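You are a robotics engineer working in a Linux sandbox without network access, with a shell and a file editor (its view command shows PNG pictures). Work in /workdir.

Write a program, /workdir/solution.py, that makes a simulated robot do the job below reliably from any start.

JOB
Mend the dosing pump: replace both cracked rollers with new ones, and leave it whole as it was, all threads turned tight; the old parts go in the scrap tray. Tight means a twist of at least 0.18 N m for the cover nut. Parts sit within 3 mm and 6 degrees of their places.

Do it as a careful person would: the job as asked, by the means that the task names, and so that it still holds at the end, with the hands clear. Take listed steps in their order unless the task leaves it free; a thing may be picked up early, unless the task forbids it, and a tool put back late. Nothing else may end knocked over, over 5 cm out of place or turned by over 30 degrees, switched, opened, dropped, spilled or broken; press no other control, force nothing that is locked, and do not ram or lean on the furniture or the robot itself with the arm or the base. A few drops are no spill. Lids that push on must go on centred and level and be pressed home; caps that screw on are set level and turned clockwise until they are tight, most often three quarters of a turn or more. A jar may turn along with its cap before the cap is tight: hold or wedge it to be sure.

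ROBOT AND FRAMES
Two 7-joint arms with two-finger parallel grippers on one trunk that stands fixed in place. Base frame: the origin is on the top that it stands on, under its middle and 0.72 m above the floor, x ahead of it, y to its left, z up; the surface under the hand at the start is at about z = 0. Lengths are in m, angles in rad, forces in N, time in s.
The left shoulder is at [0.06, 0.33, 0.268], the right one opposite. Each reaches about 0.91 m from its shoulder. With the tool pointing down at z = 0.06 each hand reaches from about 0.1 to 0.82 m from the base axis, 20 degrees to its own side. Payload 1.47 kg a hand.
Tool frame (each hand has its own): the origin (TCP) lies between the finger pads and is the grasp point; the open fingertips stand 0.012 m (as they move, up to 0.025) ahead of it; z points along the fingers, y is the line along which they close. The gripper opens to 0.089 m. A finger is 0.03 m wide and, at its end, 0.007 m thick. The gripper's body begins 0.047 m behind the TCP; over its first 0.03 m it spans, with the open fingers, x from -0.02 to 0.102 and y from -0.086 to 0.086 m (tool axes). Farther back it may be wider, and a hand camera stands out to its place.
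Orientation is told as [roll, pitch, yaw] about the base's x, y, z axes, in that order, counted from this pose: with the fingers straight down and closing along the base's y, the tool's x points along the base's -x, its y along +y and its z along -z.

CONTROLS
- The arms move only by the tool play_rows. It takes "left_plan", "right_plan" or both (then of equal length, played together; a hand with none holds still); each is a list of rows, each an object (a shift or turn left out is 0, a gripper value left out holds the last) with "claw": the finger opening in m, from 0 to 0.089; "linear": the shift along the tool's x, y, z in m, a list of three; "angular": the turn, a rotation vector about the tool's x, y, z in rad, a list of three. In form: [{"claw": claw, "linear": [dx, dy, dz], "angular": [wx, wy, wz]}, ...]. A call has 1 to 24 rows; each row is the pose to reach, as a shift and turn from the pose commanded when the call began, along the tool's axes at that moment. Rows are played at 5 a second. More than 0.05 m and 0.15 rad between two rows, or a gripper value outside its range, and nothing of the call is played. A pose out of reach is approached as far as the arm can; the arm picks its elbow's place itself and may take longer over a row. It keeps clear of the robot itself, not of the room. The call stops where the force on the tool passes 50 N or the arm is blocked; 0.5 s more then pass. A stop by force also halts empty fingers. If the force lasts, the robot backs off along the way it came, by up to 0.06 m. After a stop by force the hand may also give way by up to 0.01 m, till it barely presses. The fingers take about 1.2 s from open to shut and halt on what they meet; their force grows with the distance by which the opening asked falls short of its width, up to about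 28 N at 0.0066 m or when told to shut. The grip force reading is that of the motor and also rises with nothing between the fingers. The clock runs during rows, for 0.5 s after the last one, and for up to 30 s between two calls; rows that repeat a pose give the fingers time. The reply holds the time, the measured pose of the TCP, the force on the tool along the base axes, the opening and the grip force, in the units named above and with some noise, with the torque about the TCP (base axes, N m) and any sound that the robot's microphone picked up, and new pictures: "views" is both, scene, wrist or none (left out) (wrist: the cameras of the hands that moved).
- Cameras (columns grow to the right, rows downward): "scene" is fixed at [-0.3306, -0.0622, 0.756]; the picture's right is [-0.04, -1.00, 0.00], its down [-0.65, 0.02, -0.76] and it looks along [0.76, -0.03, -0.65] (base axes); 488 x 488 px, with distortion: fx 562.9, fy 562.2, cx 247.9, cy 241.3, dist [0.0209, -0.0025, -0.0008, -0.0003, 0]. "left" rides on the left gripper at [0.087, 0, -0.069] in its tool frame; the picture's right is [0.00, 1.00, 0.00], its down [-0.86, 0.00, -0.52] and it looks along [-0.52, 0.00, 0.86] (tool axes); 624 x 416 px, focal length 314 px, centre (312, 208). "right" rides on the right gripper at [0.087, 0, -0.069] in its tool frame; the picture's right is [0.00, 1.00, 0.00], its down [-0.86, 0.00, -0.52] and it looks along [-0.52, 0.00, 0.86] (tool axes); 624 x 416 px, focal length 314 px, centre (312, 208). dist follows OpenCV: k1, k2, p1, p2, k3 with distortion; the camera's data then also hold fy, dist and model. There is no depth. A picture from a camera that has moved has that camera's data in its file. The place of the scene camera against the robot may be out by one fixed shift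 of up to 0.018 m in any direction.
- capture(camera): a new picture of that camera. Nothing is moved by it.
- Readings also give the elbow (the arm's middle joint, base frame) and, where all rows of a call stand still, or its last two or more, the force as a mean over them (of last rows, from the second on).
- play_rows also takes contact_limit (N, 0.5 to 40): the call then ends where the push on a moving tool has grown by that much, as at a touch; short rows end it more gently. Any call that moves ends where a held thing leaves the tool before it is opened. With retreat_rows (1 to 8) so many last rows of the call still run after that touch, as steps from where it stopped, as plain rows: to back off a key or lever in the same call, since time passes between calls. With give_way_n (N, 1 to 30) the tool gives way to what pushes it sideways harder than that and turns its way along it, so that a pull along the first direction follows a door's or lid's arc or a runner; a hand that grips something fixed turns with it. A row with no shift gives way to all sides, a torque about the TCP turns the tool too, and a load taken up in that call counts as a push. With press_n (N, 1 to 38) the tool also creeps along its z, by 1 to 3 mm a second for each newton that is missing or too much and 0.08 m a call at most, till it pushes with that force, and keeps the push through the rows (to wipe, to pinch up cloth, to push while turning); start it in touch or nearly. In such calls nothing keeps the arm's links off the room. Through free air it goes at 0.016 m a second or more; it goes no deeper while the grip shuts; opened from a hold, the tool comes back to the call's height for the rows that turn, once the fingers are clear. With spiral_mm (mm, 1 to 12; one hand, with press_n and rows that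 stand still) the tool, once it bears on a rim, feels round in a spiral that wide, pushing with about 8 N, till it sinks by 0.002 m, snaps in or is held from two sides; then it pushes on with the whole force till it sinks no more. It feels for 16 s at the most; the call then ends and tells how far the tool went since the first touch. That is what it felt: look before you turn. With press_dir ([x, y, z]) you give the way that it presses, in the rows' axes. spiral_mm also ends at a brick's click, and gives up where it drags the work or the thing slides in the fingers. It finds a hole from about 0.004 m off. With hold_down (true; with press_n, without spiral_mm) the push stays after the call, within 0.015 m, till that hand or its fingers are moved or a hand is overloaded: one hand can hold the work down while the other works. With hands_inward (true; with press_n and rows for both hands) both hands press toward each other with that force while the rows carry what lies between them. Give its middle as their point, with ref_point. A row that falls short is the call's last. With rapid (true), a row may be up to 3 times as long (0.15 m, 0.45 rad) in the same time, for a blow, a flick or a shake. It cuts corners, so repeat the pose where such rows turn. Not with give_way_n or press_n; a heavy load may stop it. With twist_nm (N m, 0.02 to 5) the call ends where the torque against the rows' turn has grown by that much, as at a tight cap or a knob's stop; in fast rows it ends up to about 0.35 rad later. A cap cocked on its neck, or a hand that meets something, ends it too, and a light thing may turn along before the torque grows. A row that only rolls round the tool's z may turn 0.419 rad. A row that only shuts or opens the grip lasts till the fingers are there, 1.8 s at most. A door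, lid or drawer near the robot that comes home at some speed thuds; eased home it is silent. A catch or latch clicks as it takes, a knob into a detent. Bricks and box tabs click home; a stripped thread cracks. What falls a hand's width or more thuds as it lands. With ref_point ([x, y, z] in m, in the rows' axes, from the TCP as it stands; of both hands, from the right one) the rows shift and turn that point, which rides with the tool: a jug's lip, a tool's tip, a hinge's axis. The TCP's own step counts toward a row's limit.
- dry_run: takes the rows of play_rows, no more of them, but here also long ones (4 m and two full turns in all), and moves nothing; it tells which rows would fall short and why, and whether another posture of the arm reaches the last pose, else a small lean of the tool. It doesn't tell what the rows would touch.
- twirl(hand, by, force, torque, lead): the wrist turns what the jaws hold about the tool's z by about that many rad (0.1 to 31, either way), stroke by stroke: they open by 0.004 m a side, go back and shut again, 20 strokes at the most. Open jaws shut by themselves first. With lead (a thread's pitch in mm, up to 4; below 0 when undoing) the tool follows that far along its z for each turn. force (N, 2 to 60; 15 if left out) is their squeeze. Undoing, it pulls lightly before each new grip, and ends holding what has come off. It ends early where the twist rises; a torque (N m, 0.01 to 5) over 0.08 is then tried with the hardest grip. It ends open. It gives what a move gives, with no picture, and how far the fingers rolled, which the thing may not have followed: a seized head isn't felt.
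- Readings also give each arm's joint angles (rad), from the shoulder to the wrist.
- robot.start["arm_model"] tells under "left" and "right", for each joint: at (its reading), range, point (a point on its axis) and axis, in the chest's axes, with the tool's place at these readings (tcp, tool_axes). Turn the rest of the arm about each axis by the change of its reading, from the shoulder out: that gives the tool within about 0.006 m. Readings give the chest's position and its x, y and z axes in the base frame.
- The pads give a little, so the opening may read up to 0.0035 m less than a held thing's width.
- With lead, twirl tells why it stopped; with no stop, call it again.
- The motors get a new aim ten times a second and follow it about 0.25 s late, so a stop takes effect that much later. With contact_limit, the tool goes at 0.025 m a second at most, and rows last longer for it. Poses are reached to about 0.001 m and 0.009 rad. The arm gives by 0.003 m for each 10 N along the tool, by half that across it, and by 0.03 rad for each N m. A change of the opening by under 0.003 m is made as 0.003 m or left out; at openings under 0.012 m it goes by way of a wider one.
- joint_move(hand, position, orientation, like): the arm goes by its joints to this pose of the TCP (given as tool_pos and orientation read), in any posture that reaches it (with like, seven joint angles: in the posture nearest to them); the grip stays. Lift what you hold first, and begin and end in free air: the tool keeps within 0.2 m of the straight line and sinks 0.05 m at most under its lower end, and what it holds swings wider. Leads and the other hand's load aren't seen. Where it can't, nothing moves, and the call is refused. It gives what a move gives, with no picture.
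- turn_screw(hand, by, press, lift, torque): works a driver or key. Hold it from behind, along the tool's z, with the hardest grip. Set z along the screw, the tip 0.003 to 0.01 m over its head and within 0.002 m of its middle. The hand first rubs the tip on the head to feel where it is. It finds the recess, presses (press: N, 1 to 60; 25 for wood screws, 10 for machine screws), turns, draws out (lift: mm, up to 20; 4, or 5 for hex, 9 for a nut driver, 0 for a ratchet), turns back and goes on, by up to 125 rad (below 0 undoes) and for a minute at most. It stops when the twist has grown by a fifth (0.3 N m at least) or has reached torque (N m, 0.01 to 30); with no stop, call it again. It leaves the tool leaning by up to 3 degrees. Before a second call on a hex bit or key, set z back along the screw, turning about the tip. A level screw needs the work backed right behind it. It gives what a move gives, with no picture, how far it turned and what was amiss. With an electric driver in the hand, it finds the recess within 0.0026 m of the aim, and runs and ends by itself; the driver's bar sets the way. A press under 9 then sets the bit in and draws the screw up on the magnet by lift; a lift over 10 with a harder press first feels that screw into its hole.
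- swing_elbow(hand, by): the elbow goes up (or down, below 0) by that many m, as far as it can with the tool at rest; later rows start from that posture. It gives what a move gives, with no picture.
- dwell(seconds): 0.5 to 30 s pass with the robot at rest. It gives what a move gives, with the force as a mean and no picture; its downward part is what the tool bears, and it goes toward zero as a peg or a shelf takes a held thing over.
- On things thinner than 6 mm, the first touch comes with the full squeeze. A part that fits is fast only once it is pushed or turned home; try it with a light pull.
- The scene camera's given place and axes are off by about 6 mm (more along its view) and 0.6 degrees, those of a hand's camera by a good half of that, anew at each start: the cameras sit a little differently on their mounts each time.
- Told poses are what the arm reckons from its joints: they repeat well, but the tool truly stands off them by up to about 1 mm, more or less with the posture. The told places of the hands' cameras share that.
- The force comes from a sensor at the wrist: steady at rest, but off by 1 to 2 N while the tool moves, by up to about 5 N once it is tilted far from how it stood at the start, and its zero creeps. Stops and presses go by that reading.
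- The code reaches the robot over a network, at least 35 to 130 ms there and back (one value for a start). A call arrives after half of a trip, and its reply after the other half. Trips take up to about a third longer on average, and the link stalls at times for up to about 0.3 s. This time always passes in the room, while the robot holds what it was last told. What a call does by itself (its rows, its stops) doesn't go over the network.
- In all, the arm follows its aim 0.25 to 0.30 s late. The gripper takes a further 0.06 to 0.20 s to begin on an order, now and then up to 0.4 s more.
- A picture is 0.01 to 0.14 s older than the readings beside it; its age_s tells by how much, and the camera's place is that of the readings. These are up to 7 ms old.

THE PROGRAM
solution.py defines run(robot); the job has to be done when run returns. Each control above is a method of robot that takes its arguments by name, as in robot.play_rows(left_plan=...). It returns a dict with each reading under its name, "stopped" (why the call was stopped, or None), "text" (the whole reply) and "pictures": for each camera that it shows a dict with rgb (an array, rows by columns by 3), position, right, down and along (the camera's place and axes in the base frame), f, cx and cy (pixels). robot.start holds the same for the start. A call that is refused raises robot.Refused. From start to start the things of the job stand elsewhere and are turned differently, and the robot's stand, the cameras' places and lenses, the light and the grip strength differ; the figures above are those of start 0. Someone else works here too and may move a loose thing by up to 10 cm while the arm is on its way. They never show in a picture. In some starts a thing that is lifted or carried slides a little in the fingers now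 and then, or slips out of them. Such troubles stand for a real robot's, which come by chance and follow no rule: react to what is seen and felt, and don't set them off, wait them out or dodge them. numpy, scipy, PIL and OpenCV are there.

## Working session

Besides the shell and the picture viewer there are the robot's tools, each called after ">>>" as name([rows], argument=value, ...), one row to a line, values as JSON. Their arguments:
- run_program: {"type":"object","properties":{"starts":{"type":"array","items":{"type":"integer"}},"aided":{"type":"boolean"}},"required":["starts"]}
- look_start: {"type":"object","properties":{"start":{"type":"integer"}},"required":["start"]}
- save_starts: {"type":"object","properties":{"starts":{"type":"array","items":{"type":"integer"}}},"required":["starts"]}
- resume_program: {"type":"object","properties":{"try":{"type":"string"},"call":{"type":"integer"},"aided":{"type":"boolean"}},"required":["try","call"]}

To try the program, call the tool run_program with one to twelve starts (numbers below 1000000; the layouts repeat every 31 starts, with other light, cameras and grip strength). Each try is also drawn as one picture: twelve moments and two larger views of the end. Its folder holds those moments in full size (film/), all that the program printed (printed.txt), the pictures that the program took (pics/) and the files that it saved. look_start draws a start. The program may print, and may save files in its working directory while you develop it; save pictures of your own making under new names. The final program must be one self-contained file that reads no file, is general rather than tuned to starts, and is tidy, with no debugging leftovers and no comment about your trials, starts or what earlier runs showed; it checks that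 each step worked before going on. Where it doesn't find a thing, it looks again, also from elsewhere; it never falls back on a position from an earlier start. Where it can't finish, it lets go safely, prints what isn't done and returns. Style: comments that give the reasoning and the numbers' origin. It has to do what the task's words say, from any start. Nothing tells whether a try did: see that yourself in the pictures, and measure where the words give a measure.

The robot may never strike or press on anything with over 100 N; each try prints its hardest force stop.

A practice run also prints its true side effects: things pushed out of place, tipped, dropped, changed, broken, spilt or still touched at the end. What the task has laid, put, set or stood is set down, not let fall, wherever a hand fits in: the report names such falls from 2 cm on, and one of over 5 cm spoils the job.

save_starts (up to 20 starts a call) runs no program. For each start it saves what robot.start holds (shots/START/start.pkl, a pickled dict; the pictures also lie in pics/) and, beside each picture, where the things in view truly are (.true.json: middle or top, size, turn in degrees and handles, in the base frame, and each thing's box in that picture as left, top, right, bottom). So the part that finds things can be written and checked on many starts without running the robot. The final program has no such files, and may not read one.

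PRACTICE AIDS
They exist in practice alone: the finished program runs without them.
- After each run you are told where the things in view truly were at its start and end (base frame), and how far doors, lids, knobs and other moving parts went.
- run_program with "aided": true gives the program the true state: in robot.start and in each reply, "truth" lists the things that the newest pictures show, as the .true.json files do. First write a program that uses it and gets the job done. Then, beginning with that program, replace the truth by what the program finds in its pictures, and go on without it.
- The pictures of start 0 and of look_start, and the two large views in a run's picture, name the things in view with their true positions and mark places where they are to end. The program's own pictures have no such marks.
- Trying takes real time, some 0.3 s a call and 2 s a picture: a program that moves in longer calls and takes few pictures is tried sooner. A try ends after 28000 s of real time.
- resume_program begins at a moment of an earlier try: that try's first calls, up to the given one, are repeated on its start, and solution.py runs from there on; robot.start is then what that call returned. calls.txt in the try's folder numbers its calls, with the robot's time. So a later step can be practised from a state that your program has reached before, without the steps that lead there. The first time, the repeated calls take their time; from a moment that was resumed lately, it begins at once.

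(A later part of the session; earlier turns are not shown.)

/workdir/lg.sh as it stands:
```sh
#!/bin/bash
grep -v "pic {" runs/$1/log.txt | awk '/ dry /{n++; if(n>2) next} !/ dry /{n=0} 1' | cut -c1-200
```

>>> run_program(starts=[448,451,454,457,460,463,466,469], aided=true)

```text
start 448: the program ran to its end; ended at 811 s after 550 calls; force stops 0; side effects: none; picture: runs/062_start448/film.png
truly, at the start (base frame, m): pump tube middle [0.21, -0.2, 0.063], turned -90.0 degrees; roller middle [0.169, -0.309, 0.015], turned -89.0 degrees; roller middle [0.153, -0.013, 0.015], turned -16.0 degrees; rotor bar middle [0.222, -0.2, 0.082], turned -90.0 degrees; pump cover middle [0.212, -0.2, 0.088], turned -90.0 degrees; rotor cap middle [0.222, -0.2, 0.094], turned -90.0 degrees; cover nut middle [0.212, -0.138, 0.118], turned -90.0 degrees; cover nut middle [0.212, -0.262, 0.118], turned -90.0 degrees; cracked roller middle [0.222, -0.179, 0.065], turned -90.0 degrees; cracked roller middle [0.222, -0.221, 0.065], turned -90.0 degrees; scrap top [0.176, 0.137, 0.007], turned -14.0 degrees; leaflet middle [0.527, -0.065, 0.133], turned -81.0 degrees; scrap screen middle [0.298, -0.492, 0.017], turned 1.0 degrees; scrap screen middle [0.3, -0.653, 0.017], turned -1.0 degrees
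truly, at the end (base frame, m): pump tube middle [0.21, -0.2, 0.063], turned -90.0 degrees; roller middle [0.222, -0.221, 0.065], turned -125.0 degrees; roller middle [0.222, -0.179, 0.065], turned -13.0 degrees; rotor bar middle [0.222, -0.2, 0.082], turned -90.0 degrees; pump cover middle [0.212, -0.2, 0.088], turned -89.0 degrees; rotor cap middle [0.222, -0.2, 0.094], turned -110.0 degrees; cover nut middle [0.212, -0.138, 0.124], turned 44.0 degrees; cover nut middle [0.212, -0.262, 0.124], turned 140.0 degrees; cracked roller middle [0.17, 0.114, 0.019], turned -90.0 degrees; cracked roller middle [0.181, 0.158, 0.019], turned -89.0 degrees; scrap top [0.176, 0.137, 0.007], turned -14.0 degrees; scrap screen middle [0.298, -0.492, 0.017], turned 1.0 degrees; scrap screen middle [0.3, -0.653, 0.017], turned -1.0 degrees; leaflet middle [0.527, -0.065, 0.133], turned -81.0 degrees; rinse arm middle [0.207, -0.615, 0.014], turned -90.0 degrees
Trying again: the cover slipped out of the fingers
Trying again: the cover slipped out of the fingers
Trying again: the nut has slid in the fingers
The pump is mended.
calls 550 dry 197 robot 811 s wall 683 s elbow (0.3011, 'left', 383)

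start 451: the program ran to its end; ended at 846 s after 449 calls; force stops 0; side effects: none; picture: runs/062_start451/film.png
truly, at the start (base frame, m): pump tube middle [0.26, -0.15, 0.063], turned -90.0 degrees; roller middle [0.352, -0.272, 0.015], turned -70.0 degrees; roller middle [0.37, -0.125, 0.015], turned 80.0 degrees; rotor bar middle [0.272, -0.15, 0.082], turned -90.0 degrees; pump cover middle [0.262, -0.15, 0.088], turned -90.0 degrees; rotor cap middle [0.272, -0.15, 0.094], turned -90.0 degrees; cover nut middle [0.262, -0.088, 0.118], turned -90.0 degrees; cover nut middle [0.262, -0.212, 0.118], turned -90.0 degrees; cracked roller middle [0.272, -0.171, 0.065], turned -90.0 degrees; scrap top [0.255, 0.24, 0.007], turned -90.0 degrees; scrap screen middle [0.348, -0.442, 0.017], turned 1.0 degrees; leaflet middle [0.589, -0.038, 0.133], turned -81.0 degrees; rinse arm middle [0.257, -0.565, 0.014], turned -90.0 degrees; scrap screen middle [0.35, -0.603, 0.017], turned -1.0 degrees
truly, at the end (base frame, m): pump tube middle [0.26, -0.15, 0.063], turned -90.0 degrees; pump cover middle [0.196, 0.118, 0.044], turned -169.0 degrees; cover nut middle [0.39, -0.06, 0.012], turned -93.0 degrees; cover nut middle [0.39, 0.01, 0.012], turned 149.0 degrees; cracked roller middle [0.276, 0.241, 0.019], turned -30.0 degrees; cracked roller middle [0.276, 0.211, 0.019], turned -90.0 degrees; scrap top [0.255, 0.24, 0.007], turned -90.0 degrees; pump barrel middle [0.375, 0.66, 0.049], turned -90.0 degrees; spring middle [0.3, 0.655, 0.028], turned -90.0 degrees; spring middle [0.235, 0.66, 0.028], turned -90.0 degrees; scrap screen middle [0.35, -0.603, 0.017], turned -1.0 degrees; rinse arm middle [0.257, -0.565, 0.014], turned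 -90.0 degrees; wash arm middle [0.193, -0.56, 0.016], turned -90.0 degrees; scrap screen middle [0.348, -0.442, 0.017], turned 1.0 degrees
Trying again: the cover slipped out of the fingers
Trying again: the rotor bar slipped out of the fingers
Trying again: the cover slipped out of the fingers
Trying again: the fingers cannot get at the cover
Trying again: the fingers cannot get at the cover
Trying again: the fingers cannot get at the cover
Trying again: the fingers cannot get at the cover
Trying again: the fingers cannot get at the cover
Stopped: the fingers cannot get at the cover
Not done: fit cover, fit nut, fit nut
calls 449 dry 87 robot 846 s wall 556 s elbow (0.37, 'left', 284)

start 454: the program ran to its end; ended at 632 s after 355 calls; force stops 0; side effects: none; picture: runs/062_start454/film.png
truly, at the start (base frame, m): pump tube middle [0.21, -0.15, 0.063], turned -90.0 degrees; roller middle [0.312, -0.09, 0.015], turned 164.0 degrees; roller middle [0.131, -0.028, 0.015], turned -176.0 degrees; rotor bar middle [0.222, -0.15, 0.082], turned -90.0 degrees; pump cover middle [0.212, -0.15, 0.088], turned -90.0 degrees; rotor cap middle [0.222, -0.15, 0.094], turned -90.0 degrees; cover nut middle [0.212, -0.088, 0.118], turned -90.0 degrees; cover nut middle [0.212, -0.212, 0.118], turned -90.0 degrees; cracked roller middle [0.222, -0.129, 0.065], turned -90.0 degrees; scrap top [0.171, 0.168, 0.007], turned -161.0 degrees; leaflet middle [0.532, -0.06, 0.133], turned -100.0 degrees; scrap screen middle [0.298, -0.442, 0.017], turned 1.0 degrees; scrap screen middle [0.3, -0.603, 0.017], turned -1.0 degrees
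truly, at the end (base frame, m): pump tube middle [0.21, -0.15, 0.063], turned -90.0 degrees; roller middle [0.222, -0.17, 0.065], turned 75.0 degrees; roller middle [0.222, -0.129, 0.065], turned 164.0 degrees; rotor bar middle [0.222, -0.15, 0.082], turned -90.0 degrees; pump cover middle [0.212, -0.15, 0.088], turned -90.0 degrees; rotor cap middle [0.222, -0.15, 0.094], turned -111.0 degrees; cover nut middle [0.212, -0.088, 0.124], turned -62.0 degrees; cover nut middle [0.212, -0.212, 0.124], turned 151.0 degrees; cracked roller middle [0.176, 0.146, 0.019], turned -60.0 degrees; cracked roller middle [0.185, 0.124, 0.019], turned -59.0 degrees; scrap top [0.171, 0.168, 0.007], turned -161.0 degrees; scrap screen middle [0.298, -0.442, 0.017], turned 1.0 degrees; leaflet middle [0.532, -0.06, 0.133], turned -100.0 degrees; scrap screen middle [0.3, -0.603, 0.017], turned -1.0 degrees; rinse arm middle [0.207, -0.565, 0.014], turned -90.0 degrees
Trying again: the cover slipped out of the fingers
Trying again: the cover slipped out of the fingers
The pump is mended.
calls 355 dry 51 robot 632 s wall 425 s elbow (0.4429, 'left', 76)

start 457: the program ran to its end; ended at 741 s after 416 calls; force stops 0; side effects: none; picture: runs/062_start457/film.png
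truly, at the start (base frame, m): pump tube middle [0.361, -0.276, 0.063], turned -45.0 degrees; roller middle [0.26, -0.365, 0.012], turned 103.0 degrees; roller middle [0.22, -0.208, 0.015], turned -17.0 degrees; rotor bar middle [0.369, -0.267, 0.082], turned -45.0 degrees; pump cover middle [0.362, -0.274, 0.088], turned -45.0 degrees; rotor cap middle [0.369, -0.267, 0.094], turned -45.0 degrees; cover nut middle [0.318, -0.231, 0.118], turned -45.0 degrees; cover nut middle [0.406, -0.318, 0.118], turned -45.0 degrees; cracked roller middle [0.355, -0.253, 0.065], turned -45.0 degrees; cracked roller middle [0.384, -0.282, 0.065], turned -45.0 degrees; scrap top [0.297, -0.102, 0.007], turned 29.0 degrees; leaflet middle [0.509, 0.0, 0.133], turned -45.0 degrees; scrap tray middle [0.297, -0.102, 0.018], turned 29.0 degrees; scrap screen middle [0.629, -0.42, 0.017], turned 46.0 degrees; wash arm middle [0.603, -0.613, 0.016], turned -45.0 degrees; rinse arm middle [0.652, -0.571, 0.014], turned -45.0 degrees
truly, at the end (base frame, m): pump tube middle [0.361, -0.276, 0.063], turned -45.0 degrees; roller middle [0.384, -0.282, 0.065], turned -22.0 degrees; roller middle [0.355, -0.253, 0.065], turned -92.0 degrees; rotor bar middle [0.369, -0.267, 0.082], turned -46.0 degrees; pump cover middle [0.363, -0.275, 0.088], turned -45.0 degrees; rotor cap middle [0.369, -0.267, 0.094], turned -54.0 degrees; cover nut middle [0.318, -0.231, 0.124], turned -31.0 degrees; cover nut middle [0.406, -0.318, 0.124], turned 90.0 degrees; cracked roller middle [0.296, -0.101, 0.019], turned 0.0 degrees; cracked roller middle [0.269, -0.116, 0.019], turned 29.0 degrees; scrap top [0.297, -0.102, 0.007], turned 29.0 degrees; scrap screen middle [0.629, -0.42, 0.017], turned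 46.0 degrees; scrap tray middle [0.297, -0.102, 0.018], turned 29.0 degrees; leaflet middle [0.509, 0.0, 0.133], turned -45.0 degrees
Trying again: the cover slipped out of the fingers
Trying again: the cover slipped out of the fingers
The pump is mended.
calls 416 dry 79 robot 741 s wall 532 s elbow (0.41, 'right', 279)

start 460: the program ran to its end; ended at 661 s after 378 calls; force stops 0; side effects: none; picture: runs/062_start460/film.png
truly, at the start (base frame, m): pump tube middle [0.26, -0.15, 0.063], turned -90.0 degrees; roller middle [0.156, 0.103, 0.013], turned 169.0 degrees; roller middle [0.226, -0.003, 0.015], turned -15.0 degrees; rotor bar middle [0.272, -0.15, 0.082], turned -90.0 degrees; pump cover middle [0.262, -0.15, 0.088], turned -90.0 degrees; rotor cap middle [0.272, -0.15, 0.094], turned -90.0 degrees; cover nut middle [0.262, -0.088, 0.118], turned -90.0 degrees; cover nut middle [0.262, -0.212, 0.118], turned -90.0 degrees; cracked roller middle [0.272, -0.129, 0.065], turned -90.0 degrees; cracked roller middle [0.272, -0.171, 0.065], turned -90.0 degrees; scrap top [0.255, 0.24, 0.007], turned -90.0 degrees; scrap screen middle [0.348, -0.442, 0.017], turned 1.0 degrees; scrap screen middle [0.35, -0.603, 0.017], turned -1.0 degrees; rinse arm middle [0.257, -0.565, 0.014], turned -90.0 degrees; wash arm middle [0.193, -0.56, 0.016], turned -90.0 degrees; leaflet middle [0.592, -0.051, 0.133], turned -101.0 degrees
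truly, at the end (base frame, m): pump tube middle [0.26, -0.15, 0.063], turned -90.0 degrees; roller middle [0.272, -0.17, 0.065], turned 159.0 degrees; roller middle [0.272, -0.129, 0.065], turned 15.0 degrees; rotor bar middle [0.272, -0.15, 0.082], turned -91.0 degrees; pump cover middle [0.262, -0.15, 0.088], turned -90.0 degrees; rotor cap middle [0.272, -0.15, 0.094], turned -122.0 degrees; cover nut middle [0.262, -0.088, 0.124], turned -108.0 degrees; cover nut middle [0.262, -0.212, 0.124], turned 30.0 degrees; cracked roller middle [0.274, 0.241, 0.019], turned -29.0 degrees; cracked roller middle [0.274, 0.211, 0.019], turned -89.0 degrees; scrap top [0.255, 0.24, 0.007], turned -90.0 degrees; scrap screen middle [0.348, -0.442, 0.017], turned 1.0 degrees; scrap screen middle [0.35, -0.603, 0.017], turned -1.0 degrees; leaflet middle [0.592, -0.051, 0.133], turned -101.0 degrees; rinse arm middle [0.257, -0.565, 0.014], turned -90.0 degrees; wash arm middle [0.193, -0.56, 0.016], turned -90.0 degrees
Trying again: the cover slipped out of the fingers
Trying again: the cover slipped out of the fingers
The pump is mended.
calls 378 dry 54 robot 661 s wall 476 s elbow (0.4569, 'left', 230)

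start 463: the program ran to its end; ended at 1927 s after 1231 calls; force stops 0; side effects: none; picture: runs/062_start463/film.png
truly, at the start (base frame, m): pump tube middle [0.16, -0.15, 0.063], turned -90.0 degrees; roller middle [0.011, 0.109, 0.012], turned -95.0 degrees; rotor bar middle [0.172, -0.15, 0.082], turned -90.0 degrees; pump cover middle [0.162, -0.15, 0.088], turned -90.0 degrees; cover nut middle [0.162, -0.088, 0.118], turned -90.0 degrees; cover nut middle [0.162, -0.212, 0.118], turned -90.0 degrees; scrap top [0.145, 0.169, 0.007], turned -52.0 degrees; scrap screen middle [0.248, -0.442, 0.017], turned 1.0 degrees; leaflet middle [0.49, 0.017, 0.133], turned -97.0 degrees; scrap screen middle [0.25, -0.603, 0.017], turned -1.0 degrees; rinse arm middle [0.157, -0.565, 0.014], turned -90.0 degrees
truly, at the end (base frame, m): pump tube middle [0.16, -0.15, 0.063], turned -90.0 degrees; roller middle [0.172, -0.13, 0.065], turned 137.0 degrees; roller middle [0.121, -0.079, 0.063], turned -122.0 degrees; rotor bar middle [0.296, 0.169, 0.008], turned -90.0 degrees; pump cover middle [0.28, 0.034, 0.04], turned 180.0 degrees; rotor cap middle [0.29, -0.151, 0.01], turned -40.0 degrees; cover nut middle [0.16, 0.004, 0.012], turned -28.0 degrees; cover nut middle [0.295, -0.221, 0.012], turned -49.0 degrees; cracked roller middle [0.144, 0.132, 0.019], turned -60.0 degrees; cracked roller middle [0.179, 0.159, 0.019], turned -75.0 degrees; scrap top [0.145, 0.169, 0.007], turned -52.0 degrees; pump barrel middle [0.275, 0.66, 0.049], turned -90.0 degrees; scrap screen middle [0.25, -0.603, 0.017], turned -1.0 degrees; spring middle [0.2, 0.655, 0.028], turned -90.0 degrees
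Trying again: the cover slipped out of the fingers
Trying again: the new roller slipped out of the fingers
Trying again: the new roller slipped out of the fingers
Trying again: the fingers closed to 0.0 mm, which is not the new roller
Trying again: the fingers closed to 0.0 mm, which is not the new roller
Trying again: the new roller is not to be seen
Trying again: the fingers cannot get at the new roller
GUARD ABORT
calls 1232 dry 542 robot 1927 s wall 1807 s elbow (0.3491, 'left', 682)

start 466: the program ran to its end; ended at 642 s after 366 calls; force stops 0; side effects: none; picture: runs/062_start466/film.png
truly, at the start (base frame, m): pump tube middle [0.16, -0.1, 0.063], turned -90.0 degrees; roller middle [0.003, -0.145, 0.012], turned -178.0 degrees; roller middle [0.285, -0.092, 0.015], turned 172.0 degrees; rotor bar middle [0.172, -0.1, 0.082], turned -90.0 degrees; pump cover middle [0.162, -0.1, 0.088], turned -90.0 degrees; rotor cap middle [0.172, -0.1, 0.094], turned -90.0 degrees; cover nut middle [0.162, -0.038, 0.118], turned -90.0 degrees; cover nut middle [0.162, -0.162, 0.118], turned -90.0 degrees; scrap top [0.087, 0.162, 0.007], turned -54.0 degrees; scrap screen middle [0.248, -0.392, 0.017], turned 1.0 degrees; leaflet middle [0.502, 0.056, 0.133], turned -94.0 degrees; scrap screen middle [0.25, -0.553, 0.017], turned -1.0 degrees
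truly, at the end (base frame, m): pump tube middle [0.16, -0.1, 0.063], turned -90.0 degrees; roller middle [0.172, -0.12, 0.065], turned -168.0 degrees; rotor bar middle [0.172, -0.1, 0.082], turned -90.0 degrees; pump cover middle [0.162, -0.101, 0.088], turned -90.0 degrees; rotor cap middle [0.172, -0.1, 0.094], turned -90.0 degrees; cover nut middle [0.162, -0.038, 0.124], turned -58.0 degrees; cover nut middle [0.162, -0.162, 0.124], turned 136.0 degrees; cracked roller middle [0.085, 0.123, 0.019], turned -59.0 degrees; cracked roller middle [0.05, 0.133, 0.019], turned 50.0 degrees; scrap top [0.087, 0.162, 0.007], turned -54.0 degrees; scrap screen middle [0.248, -0.392, 0.017], turned 1.0 degrees; scrap screen middle [0.25, -0.553, 0.017], turned -1.0 degrees; leaflet middle [0.459, -0.82, 0.133], turned -90.0 degrees; scrap tray middle [0.087, 0.162, 0.018], turned -54.0 degrees
Trying again: the cover slipped out of the fingers
Trying again: the cover slipped out of the fingers
The pump is mended.
calls 366 dry 56 robot 642 s wall 473 s elbow (0.4501, 'left', 176)

start 469: the program ran to its end; ended at 727 s after 398 calls; force stops 0; side effects: none; picture: runs/062_start469/film.png
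truly, at the start (base frame, m): pump tube middle [0.26, -0.15, 0.063], turned -90.0 degrees; roller middle [0.268, -0.286, 0.014], turned -110.0 degrees; roller middle [0.08, -0.035, 0.012], turned 158.0 degrees; rotor bar middle [0.272, -0.15, 0.082], turned -90.0 degrees; pump cover middle [0.262, -0.15, 0.088], turned -90.0 degrees; rotor cap middle [0.272, -0.15, 0.094], turned -90.0 degrees; cover nut middle [0.262, -0.088, 0.118], turned -90.0 degrees; cover nut middle [0.262, -0.212, 0.118], turned -90.0 degrees; cracked roller middle [0.272, -0.171, 0.065], turned -90.0 degrees; scrap top [0.255, 0.24, 0.007], turned -90.0 degrees; scrap screen middle [0.348, -0.442, 0.017], turned 1.0 degrees; leaflet middle [0.588, -0.045, 0.133], turned -101.0 degrees; scrap screen middle [0.35, -0.603, 0.017], turned -1.0 degrees
truly, at the end (base frame, m): pump tube middle [0.261, -0.15, 0.063], turned -90.0 degrees; roller middle [0.272, -0.17, 0.065], turned 115.0 degrees; rotor bar middle [0.272, -0.15, 0.082], turned -90.0 degrees; pump cover middle [0.262, -0.15, 0.088], turned -90.0 degrees; rotor cap middle [0.272, -0.15, 0.094], turned 128.0 degrees; cover nut middle [0.262, -0.088, 0.124], turned -142.0 degrees; cover nut middle [0.262, -0.212, 0.124], turned 146.0 degrees; cracked roller middle [0.277, 0.24, 0.019], turned -29.0 degrees; cracked roller middle [0.276, 0.21, 0.019], turned -90.0 degrees; scrap top [0.255, 0.24, 0.007], turned -90.0 degrees; scrap screen middle [0.348, -0.442, 0.017], turned 1.0 degrees; scrap screen middle [0.35, -0.603, 0.017], turned -1.0 degrees; leaflet middle [0.588, -0.045, 0.133], turned -101.0 degrees; rinse arm middle [0.257, -0.565, 0.014], turned -90.0 degrees; wash arm middle [0.193, -0.56, 0.016], turned -90.0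 degrees
Trying again: the cover slipped out of the fingers
Trying again: the cover slipped out of the fingers
The pump is mended.
calls 398 dry 60 robot 727 s wall 524 s elbow (0.384, 'left', 214)
```

```bash
cd /workdir; ./lg.sh 062_start451 | awk '/TESTDROP/{c++} c>=2' | grep -v "ranked\|  dry" | head -40; echo ------; ./lg.sh 062_start463 | awk '/new roller slipped/{c++} c>=1' | grep -v "ranked\|  dry\|approach\|swing_elbow\|joint_move" | cut -c1-170 | head -120
```

```text
[306 533s]   TESTDROP cover z 232.7
[307 538s]    play_rows {} test drop [] p [261.6, -99.0, 232.2] F [0.2, -0.1, 0.3] w 0.0
[307 538s]  FAIL put_in the cover slipped out of the fingers
Trying again: the cover slipped out of the fingers
[307 538s] search cover
[311 546s]   approach -> ([352.0, -99.0, 300.0], 0, 0.45, 0.0, 'room', [40.0, 40.0, 40.0], 'q', [0.8, 0.4, 0.0, 1.3, 0.3, 1.7, -2.3])
[312 546s]   suspects -> [([209.0, 88.0, 67.0], (1.16)), ([205.0, 100.0, 67.0], (1.15))]
[314 552s]   approach -> ([184.0, 88.0, 240.0], 0, 0, 0.0, 'room', [40.0, 40.0, 40.0], 'q', [0.9, -0.7, 0.2, 2.6, 0.1, 1.3, -2.1])
[317 556s]   approach -> ([205.0, 63.0, 240.0], 80, 0, 0.0, 'room', [40.0, 40.0, 40.0], 'q', [0.6, -0.7, 0.4, 2.5, 0.3, 1.2, -0.9])
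[320 559s]   approach -> ([233.0, 79.0, 240.0], 160, 0, 0.0, 'room', [40.0, 40.0, 40.0], 'q', [0.2, -0.7, 0.6, 2.5, 0.4, 1.3, 0.2])
[321 559s]   examine -> (3, [197.0, 122.0, 14.0], 'tilt', 170, 'merit', (1.04), 'err [0.7, 3.8, -79.3] tilt 171 dyaw 57')
[324 572s]   approach -> ([262.0, -99.0, 300.0], 0, 0.45, 0.0, 'room', [40.0, 40.0, 40.0], 'q', [0.7, 0.2, 0.3, 1.6, 0.3, 1.6, -2.2])
[325 572s]   suspects -> [([196.0, 104.0, 67.0], (1.29)), ([196.0, 104.0, 67.0], (1.29))]
[327 579s]   approach -> ([171.0, 104.0, 240.0], 0, 0, 0.0, 'room', [40.0, 40.0, 40.0], 'q', [0.7, -0.8, 0.3, 2.7, 0.2, 1.3, -2.3])
[330 583s]   approach -> ([192.0, 79.0, 240.0], 80, 0, 0.0, 'room', [40.0, 40.0, 40.0], 'q', [0.3, -0.8, 0.6, 2.6, 0.4, 1.3, -1.1])
[333 586s]   approach -> ([220.0, 95.0, 240.0], 160, 0, 0.0, 'room', [40.0, 40.0, 40.0], 'q', [-0.1, -1.0, 0.8, 2.5, 0.6, 1.5, -0.0])
[334 586s]   examine -> (3, [197.0, 123.0, 15.0], 'tilt', 172, 'merit', (0.87), 'err [0.6, 4.6, -78.5] tilt 171 dyaw 57')
[335 593s]    swing_elbow [0.585, -0.707, 0.319, 2.581, 0.218, 1.25, 0.41]
[335 593s]    swing_elbow {'hand': 'left', 'by': 0.15} None ['left hand out of reach, approached as far as the arm can: row 1'] p [219.4, 94.7, 240.0] F [-0.1, -0.1, 0.6] w 0.0399
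[338 600s]   approach -> ([262.0, -0.0, 360.0], 0, 0.45, 0.0, 'room', [40.0, 40.0, 40.0], 'q', [1.2, -0.1, -0.4, 1.8, 0.3, 1.8, -2.3])
[339 600s]   suspects -> [([197.0, 109.0, 67.0], (1.24)), ([195.0, 116.0, 67.0], (1.22))]
[341 606s]   approach -> ([257.0, -216.0, 360.0], 0, 0.45, 0.0, 'room', [40.0, 40.0, 40.0], 'q', [1.2, 0.7, -0.3, 0.7, 0.6, 2.0, -2.0])
[342 606s]   suspects -> [([198.0, 76.0, 67.0], (1.34)), ([196.0, 89.0, 67.0], (1.29))]
[344 613s]   approach -> ([295.0, 178.0, 360.0], 0, 0.45, 0.0, 'room', [40.0, 40.0, 40.0], 'q', [1.1, -0.4, -0.6, 2.0, 0.1, 1.9, -2.5])
[345 613s]   suspects -> [([204.0, 118.0, 67.0], (1.11))]
[347 617s]   approach -> ([230.0, -1.0, 360.0], 0, 0.45, 0.0, 'room', [40.0, 40.0, 40.0], 'q', [1.2, -0.2, -0.3, 1.8, 0.3, 1.7, -2.2])
[348 617s]   suspects -> [([196.0, 102.0, 67.0], (1.27)), ([194.0, 110.0, 67.0], (1.25))]
[350 623s]   approach -> ([412.0, 0.0, 360.0], 0, 0.45, 0.0, 'room', [40.0, 40.0, 40.0], 'q', [1.0, 0.4, -0.5, 1.2, 0.4, 2.0, -2.6])
[351 623s]   suspects -> [([209.0, 122.0, 67.0], (0.51))]
[353 626s]   approach -> ([376.0, -132.0, 360.0], 0, 0.45, 0.0, 'room', [40.0, 40.0, 40.0], 'q', [0.9, 0.8, -0.4, 0.6, 0.6, 2.1, -2.3])
[354 626s]   suspects -> [([206.0, 105.0, 67.0], (1.12))]
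[356 630s]   approach -> ([230.0, -231.0, 360.0], 0, 0.45, 0.0, 'room', [40.0, 40.0, 40.0], 'q', [1.3, 0.7, -0.4, 0.7, 0.7, 2.0, -2.0])
[357 630s]   suspects -> [([194.0, 89.0, 67.0], (1.23)), ([192.0, 92.0, 67.0], (1.22))]
[361 645s]   approach -> ([312.0, 451.0, 360.0], 0, 0.45, 0.0, 'room', [40.0, 40.0, 40.0], 'q', [-0.5, -0.3, 0.2, 2.0, -0.1, 1.9, 2.8])
[362 645s]   suspects -> [([205.0, 147.0, 67.0], (0.58))]
[362 645s]   search -> ('astray', [196.7, 121.8, 13.7])
[362 645s] gather cover
[362 645s]  FAIL gather no grip on the cover has room
[362 645s] make_room cover
[362 645s]  FAIL make_room nothing loose is in the way of the cover
------
[258 461s]  FAIL lay_aside the new roller slipped out of the fingers
Trying again: the new roller slipped out of the fingers
[258 461s] search new roller
[263 470s]   suspects -> [([291.0, -93.0, 13.0], (1.47)), ([291.0, -94.0, 13.0], (1.44)), ([152.0, -126.0, 63.0], (0.94)), ([149.0, -164.0, 63.0], (0.86))]
[274 489s]   examine -> (3, [292.0, -94.0, 15.0], 'tilt', 0, 'merit', (1.45), 'err [0.3, 0.3, -11.8] tilt 0 dyaw 72')
[274 489s]   search -> ('bench', [292.3, -93.8, 25.5])
[274 489s] pick_up new roller
[279 500s]   recognise -> (True, [292.2, -93.6, 27.0], 'err [0.2, 0.4, -0.0] tilt 0 dyaw 72')
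[281 504s]   lower -> (-0.3, 'F', [-0.3, -0.5, 0.1])
[282 504s]   seen shows [0.0, 0.6, 0.0] 0.89 err [0.2, 0.4, -0.0] tilt 0 dyaw 72
[283 505s]   close_on -> ([0.2, -0.0, 12.4], 'err [0.2, 0.4, -0.0] tilt 0 dyaw 72', 0.0176)
[284 507s] put_in new roller
[287 510s]   seen check_grip [0.4, 0.8, 0.0] 0.92 err [0.3, 0.6, -0.5] tilt 1 dyaw 72
[288 512s]    play_rows {'contact_limit': 4} stopped in row 9 (left hand): the force on the tool changed by as much as w [] p [172.0, -129.3, 89.1] F [-0.5, -0.3, 0.8] w 
[288 512s]   lower -> (1.7, 'F', [-0.5, -0.3, 0.8])
[291 515s]   seen shows [0.2, -0.0, 0.0] 0.81 err [0.3, 0.7, 0.0] tilt 0 dyaw -47
[291 515s] pick_up new roller
[297 526s]   recognise -> (True, [11.5, 109.4, 24.0], 'err [0.5, 0.4, -0.0] tilt 0 dyaw 5')
[299 529s]   lower -> (0.8, 'F', [-0.3, -0.4, 0.2])
[300 529s]   seen shows [-0.1, 0.9, 0.0] 0.56 err [0.5, 0.4, -0.0] tilt 0 dyaw 5
[301 531s]   close_on -> ([-0.2, 0.0, 13.3], 'err [0.5, 0.4, -0.0] tilt 0 dyaw 5', 0.0172)
[302 532s] put_in new roller
[304 536s]    play_rows {} stopped in row 15 (left hand): the held thing left the tool; the commanded pose is now the measured one [] p [156.6, -142.3, 177.0] F [-0.6, 0.
[304 536s]  FAIL put_in the new roller slipped out of the fingers
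Trying again: the new roller slipped out of the fingers
[304 536s] search new roller
[308 542s]   suspects -> [([117.0, -76.0, 63.0], (1.45)), ([58.0, 55.0, 13.0], (0.87)), ([56.0, -264.0, 92.0], (0.87)), ([225.0, -146.0, 63.0], (0.8))]
[320 568s]   examine -> (3, [118.0, -54.0, 12.0], 'tilt', 0, 'merit', (1.39), 'err [-2.8, 25.3, -63.0] tilt 0 dyaw -4')
[320 568s]   search -> ('bench', [118.2, -53.7, 25.5])
[320 568s] pick_up new roller
[325 581s]   seen recognise [0.4, 2.0, 0.0] 0.26 err [-2.8, 25.3, -49.5] tilt 0 dyaw -4
[325 581s]   recognise -> (False, [118.2, -53.7, 25.5], 'err [-2.8, 25.3, -49.5] tilt 0 dyaw -4')
[325 581s] search new roller
[329 588s]   suspects -> [([174.0, -55.0, 24.0], (1.35)), ([143.0, -205.0, 63.0], (1.23)), ([226.0, -148.0, 63.0], (0.93)), ([172.0, -146.0, 104.0], (0.84))]
[338 607s]   examine -> (3, [174.0, -60.0, 7.0], 'tilt', 75, 'merit', (0.74), 'err [53.4, 19.0, -68.3] tilt 0 dyaw -4')
[356 627s]   examine -> (3, [129.0, -213.0, 46.0], 'tilt', 87, 'merit', (0.59), 'err [-43.5, -83.5, -31.1] tilt 0 dyaw -83')
[367 643s]   examine -> (3, [229.0, -166.0, 48.0], 'tilt', 89, 'merit', (0.84), 'err [56.6, -36.0, -28.6] tilt 0 dyaw -83')
[371 652s]   suspects -> [([174.0, -55.0, 24.0], (1.44)), ([142.0, -206.0, 63.0], (0.98)), ([76.0, -269.0, 16.0], (0.76)), ([173.0, -212.0, 63.0], (0.73))]
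[395 668s]   examine -> (2, [72.0, -275.0, 12.0], 'tilt', 82, 'merit', (0.74), 'err [-49.3, -195.9, -62.7] tilt 0 dyaw -4')
[412 703s]   examine -> (3, [172.0, -236.0, 1.0], 'tilt', 70, 'merit', (0.58), 'err [-0.2, -105.8, -75.9] tilt 0 dyaw -83')
[416 711s]   suspects -> [([167.0, -54.0, 24.0], (1.37)), ([142.0, -205.0, 63.0], (1.27)), ([225.0, -147.0, 63.0], (0.85)), ([143.0, -130.0, 63.0], (0.66))]
[419 722s]   suspects -> [([118.0, -74.0, 63.0], (1.45)), ([62.0, 58.0, 13.0], (1.13)), ([104.0, 98.0, 19.0], (1.02)), ([146.0, -88.0, 63.0], (0.88))]
[431 746s]   examine -> (3, [118.0, -55.0, 12.0], 'tilt', 0, 'merit', (1.38), 'err [-3.4, 24.4, -63.0] tilt 0 dyaw -4')
[431 746s]   search -> ('astray', [117.6, -54.6, 12.0])
[431 746s] gather new roller
[436 774s]   lower -> (-0.2, 'F', [-0.1, -0.7, 0.3])
[439 778s]  FAIL gather the fingers closed to 0.0 mm, which is not the new roller
Trying again: the fingers closed to 0.0 mm, which is not the new roller
[439 778s] search new roller
[443 784s]   suspects -> [([174.0, -54.0, 24.0], (1.4)), ([144.0, -205.0, 63.0], (0.94)), ([225.0, -151.0, 63.0], (0.89)), ([117.0, -143.0, 87.0], (0.8))]
[452 802s]   examine -> (3, [174.0, -57.0, 8.0], 'tilt', 67, 'merit', (0.71), 'err [52.7, 21.6, -66.8] tilt 0 dyaw -4')
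[471 834s]   examine -> (3, [135.0, -213.0, 50.0], 'tilt', 65, 'merit', (0.6), 'err [-37.2, -83.2, -27.4] tilt 0 dyaw -83')
[481 847s]   examine -> (3, [229.0, -149.0, 51.0], 'tilt', 77, 'merit', (0.66), 'err [56.8, -19.4, -26.1] tilt 0 dyaw -83')
[484 852s]   suspects -> [([174.0, -54.0, 24.0], (1.39)), ([143.0, -206.0, 63.0], (0.97)), ([226.0, -148.0, 63.0], (0.93)), ([172.0, -146.0, 105.0], (0.86))]
[493 869s]   examine -> (3, [169.0, -138.0, 90.0], 'tilt', 51, 'merit', (0.6), 'err [-3.3, -8.1, 12.8] tilt 0 dyaw -83')
[497 878s]   suspects -> [([168.0, -54.0, 24.0], (1.39)), ([142.0, -206.0, 63.0], (1.26)), ([226.0, -149.0, 63.0], (0.85)), ([146.0, -159.0, 63.0], (0.8))]
[506 898s]   examine -> (3, [142.0, -166.0, 58.0], 'tilt', 85, 'merit', (0.52), 'err [-29.8, -36.5, -19.4] tilt 0 dyaw -83')
[516 914s]   examine -> (3, [171.0, -240.0, 4.0], 'tilt', 74, 'merit', (1.01), 'err [-0.5, -110.3, -73.1] tilt 0 dyaw -83')
[525 928s]   examine -> (3, [138.0, -142.0, 44.0], 'tilt', 81, 'merit', (0.69), 'err [-33.5, -11.5, -33.1] tilt 0 dyaw -83')
[528 934s]   suspects -> [([118.0, -74.0, 63.0], (1.45)), ([61.0, 56.0, 13.0], (1.12)), ([103.0, 99.0, 18.0], (0.92)), ([146.0, -88.0, 63.0], (0.86))]
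[539 957s]   examine -> (3, [118.0, -54.0, 12.0], 'tilt', 0, 'merit', (1.4), 'err [-3.1, 24.6, -63.0] tilt 0 dyaw -4')
[543 964s]   examine -> (4, [57.0, 64.0, 9.0], 'tilt', 84, 'merit', (0.67), 'err [-63.5, 142.6, -66.2] tilt 0 dyaw -4')
[554 981s]   examine -> (3, [103.0, 102.0, 19.0], 'tilt', 89, 'merit', (0.4), 'err [-17.8, 180.6, -56.2] tilt 0 dyaw -4')
[554 981s]   search -> ('astray', [117.9, -54.4, 12.0])
[554 981s] gather new roller
[560 1010s]   lower -> (0.4, 'F', [-0.1, -0.9, 0.3])
[563 1014s]  FAIL gather the fingers closed to 0.0 mm, which is not the new roller
Trying again: the fingers closed to 0.0 mm, which is not the new roller
[563 1014s] search new roller
[567 1020s]   suspects -> [([174.0, -54.0, 24.0], (1.37)), ([143.0, -206.0, 63.0], (0.97)), ([173.0, -146.0, 108.0], (0.75)), ([225.0, -149.0, 63.0], (0.74))]
[576 1040s]   examine -> (3, [174.0, -60.0, 6.0], 'tilt', 70, 'merit', (0.82), 'err [53.4, 19.4, -68.6] tilt 0 dyaw -4')
[602 1065s]   examine -> (3, [141.0, -214.0, 48.0], 'tilt', 86, 'merit', (0.57), 'err [-31.1, -84.0, -29.2] tilt 0 dyaw -83')
[611 1077s]   examine -> (3, [168.0, -141.0, 96.0], 'tilt', 3, 'merit', (0.53), 'err [-4.4, -11.2, 19.0] tilt 0 dyaw -83')
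[614 1085s]   suspects -> [([168.0, -55.0, 24.0], (1.53)), ([142.0, -206.0, 63.0], (0.95)), ([61.0, -25.0, 13.0], (0.83)), ([173.0, -212.0, 63.0], (0.81))]
[624 1108s]   examine -> (3, [57.0, -27.0, 8.0], 'tilt', 87, 'merit', (0.65), 'err [-63.8, 52.5, -66.9] tilt 0 dyaw -4')
[635 1129s]   examine -> (3, [172.0, -240.0, 3.0], 'tilt', 84, 'merit', (1.01), 'err [0.3, -110.1, -73.6] tilt 0 dyaw -83')
[645 1143s]   examine -> (3, [230.0, -146.0, 43.0], 'tilt', 48, 'merit', (0.69), 'err [58.3, -16.1, -33.8] tilt 0 dyaw -83')
[648 1150s]   suspects -> [([169.0, -55.0, 24.0], (1.46)), ([145.0, -205.0, 63.0], (0.87)), ([225.0, -147.0, 63.0], (0.86)), ([118.0, -293.0, 84.0], (0.65))]
[651 1162s]   suspects -> [([118.0, -74.0, 63.0], (1.45)), ([57.0, 55.0, 13.0], (0.92)), ([104.0, 99.0, 18.0], (0.81)), ([-56.0, -28.0, 13.0], (0.77))]
[662 1185s]   examine -> (3, [118.0, -55.0, 12.0], 'tilt', 0, 'merit', (1.42), 'err [-3.3, 24.2, -63.0] tilt 0 dyaw -4')
[666 1192s]   examine -> (4, [57.0, 62.0, 8.0], 'tilt', 88, 'merit', (0.7), 'err [-63.7, 141.2, -66.5] tilt 0 dyaw -4')
[678 1209s]   examine -> (3, [104.0, 102.0, 18.0], 'tilt', 80, 'merit', (0.42), 'err [-16.8, 180.6, -56.8] tilt 0 dyaw -4')
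[683 1221s]   suspects -> [([172.0, -50.0, 17.0], (1.62)), ([226.0, -148.0, 63.0], (0.83)), ([160.0, -82.0, 115.0], (0.78)), ([177.0, -188.0, 82.0], (0.7))]
[693 1240s]   examine -> (3, [154.0, -90.0, 87.0], 'tilt', 41, 'merit', (0.58), 'err [32.7, -10.6, 12.5] tilt 0 dyaw -4')
[702 1252s]   examine -> (3, [184.0, -158.0, 118.0], 'tilt', 86, 'merit', (0.58), 'err [12.1, -27.6, 41.4] tilt 0 dyaw -83')
[705 1258s]   suspects -> [([172.0, -55.0, 24.0], (1.48)), ([142.0, -205.0, 63.0], (1.23)), ([145.0, -121.0, 82.0], (0.67)), ([-30.0, -332.0, 13.0], (0.64))]
[708 1271s]   suspects -> [([172.0, -54.0, 24.0], (1.26)), ([62.0, -260.0, 82.0], (1.0)), ([147.0, -206.0, 63.0], (0.94)), ([155.0, -120.0, 82.0], (0.6))]
[743 1286s]   examine -> (2, [70.0, -249.0, 77.0], 'tilt', 65, 'merit', (0.4), 'err [-50.7, -170.3, 2.5] tilt 0 dyaw -4')
[746 1296s]   suspects -> [([115.0, -75.0, 63.0], (1.45)), ([161.0, -209.0, 133.0], (0.93)), ([179.0, -226.0, 63.0], (0.8)), ([78.0, -271.0, 24.0], (0.6))]
[776 1322s]   examine -> (3, [131.0, -215.0, 41.0], 'tilt', 78, 'merit', (0.56), 'err [-41.2, -85.5, -36.2] tilt 0 dyaw -83')
[780 1331s]   suspects -> [([118.0, -73.0, 63.0], (1.45)), ([61.0, 58.0, 13.0], (1.13)), ([102.0, 100.0, 15.0], (0.89)), ([147.0, -88.0, 63.0], (0.82))]
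[789 1351s]   examine -> (3, [145.0, -87.0, 50.0], 'tilt', 71, 'merit', (0.69), 'err [23.7, -7.5, -25.1] tilt 0 dyaw -4')
[793 1360s]   suspects -> [([342.0, 98.0, 45.0], (0.2)), ([61.0, 392.0, 101.0], (-0.15)), ([6.0, 589.0, 13.0], (-0.25)), ([73.0, 398.0, 71.0], (-0.26))]
[793 1360s]  FAIL search the new roller is not to be seen
Trying again: the new roller is not to be seen
[793 1360s] search new roller
[798 1374s]   suspects -> [([174.0, -55.0, 24.0], (1.05)), ([143.0, -207.0, 63.0], (1.0)), ([62.0, -26.0, 13.0], (0.81)), ([226.0, -150.0, 63.0], (0.77))]
[808 1395s]   examine -> (3, [173.0, -59.0, 11.0], 'tilt', 52, 'merit', (0.73), 'err [51.5, 19.7, -64.0] tilt 0 dyaw -4')
[827 1424s]   examine -> (3, [140.0, -214.0, 48.0], 'tilt', 87, 'merit', (0.75), 'err [-32.1, -84.3, -29.0] tilt 0 dyaw -83')
[832 1434s]   examine -> (2, [57.0, -40.0, 7.0], 'tilt', 88, 'merit', (0.92), 'err [-63.8, 39.2, -67.8] tilt 0 dyaw -4')
[835 1439s]   suspects -> [([173.0, -55.0, 24.0], (1.42)), ([141.0, -206.0, 63.0], (0.9)), ([172.0, -212.0, 63.0], (0.85)), ([225.0, -149.0, 63.0], (0.78))]
[846 1464s]   examine -> (3, [161.0, -166.0, 140.0], 'tilt', 9, 'merit', (0.61), 'err [-11.2, -36.3, 63.5] tilt 0 dyaw -83')
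[855 1477s]   examine -> (3, [230.0, -156.0, 43.0], 'tilt', 49, 'merit', (0.63), 'err [58.3, -26.1, -33.9] tilt 0 dyaw -83')
[858 1483s]   suspects -> [([168.0, -54.0, 24.0], (1.44)), ([141.0, -210.0, 63.0], (0.97)), ([30.0, -273.0, 94.0], (0.71)), ([172.0, -211.0, 63.0], (0.7))]
[918 1506s]   examine -> (3, [-10.0, -316.0, 30.0], 'tilt', 72, 'merit', (0.57), 'err [-130.7, -236.8, -45.1] tilt 0 dyaw -4')
[921 1516s]   suspects -> [([118.0, -73.0, 63.0], (1.45)), ([61.0, 60.0, 13.0], (0.99)), ([146.0, -89.0, 63.0], (0.96)), ([-53.0, -29.0, 13.0], (0.9))]
[932 1540s]   examine -> (3, [118.0, -54.0, 12.0], 'tilt', 0, 'merit', (1.41), 'err [-3.2, 24.7, -63.0] tilt 0 dyaw -4')
[936 1547s]   examine -> (4, [58.0, 63.0, 11.0], 'tilt', 89, 'merit', (0.68), 'err [-63.2, 141.6, -63.8] tilt 0 dyaw -4')
[945 1563s]   examine -> (3, [147.0, -86.0, 50.0], 'tilt', 69, 'merit', (0.64), 'err [26.2, -7.2, -25.0] tilt 0 dyaw -4')
[949 1574s]   suspects -> [([172.0, -50.0, 17.0], (1.61)), ([149.0, -185.0, 82.0], (1.13)), ([226.0, -147.0, 63.0], (0.84)), ([172.0, -146.0, 96.0], (0.75))]
[969 1600s]   examine -> (3, [133.0, -214.0, 48.0], 'tilt', 65, 'merit', (0.63), 'err [-39.5, -84.5, -29.4] tilt 0 dyaw -83')
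[978 1612s]   examine -> (3, [172.0, -139.0, 91.0], 'tilt', 27, 'merit', (0.64), 'err [-0.2, -9.1, 13.7] tilt 0 dyaw -83')
[987 1624s]   examine -> (3, [157.0, -90.0, 87.0], 'tilt', 50, 'merit', (0.61), 'err [35.8, -11.1, 12.3] tilt 0 dyaw -4')
[991 1633s]   suspects -> [([169.0, -55.0, 24.0], (1.5)), ([143.0, -205.0, 63.0], (1.11)), ([147.0, -120.0, 82.0], (0.72)), ([344.0, -46.0, 13.0], (0.67))]
[1001 1654s]   examine -> (3, [147.0, -115.0, 136.0], 'tilt', 31, 'merit', (0.45), 'err [-25.0, 15.4, 58.6] tilt 0 dyaw -83')
[1005 1664s]   suspects -> [([171.0, -54.0, 24.0], (1.2)), ([77.0, -270.0, 16.0], (0.94)), ([142.0, -206.0, 63.0], (0.92)), ([118.0, -120.0, 87.0], (0.77))]
[1031 1683s]   examine -> (2, [68.0, -276.0, 7.0], 'tilt', 73, 'merit', (0.7), 'err [-53.2, -197.2, -67.9] tilt 0 dyaw -4')
[1040 1700s]   examine -> (3, [114.0, -124.0, 73.0], 'tilt', 81, 'merit', (0.95), 'err [-6.5, -44.8, -2.1] tilt 0 dyaw -4')
[1049 1714s]   examine -> (3, [145.0, -165.0, 50.0], 'tilt', 85, 'merit', (0.61), 'err [-27.2, -35.4, -27.0] tilt 0 dyaw -83')
[1053 1726s]   suspects -> [([116.0, -75.0, 63.0], (1.4)), ([164.0, -209.0, 132.0], (0.94)), ([180.0, -225.0, 63.0], (0.83)), ([144.0, -89.0, 63.0], (0.61))]
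```

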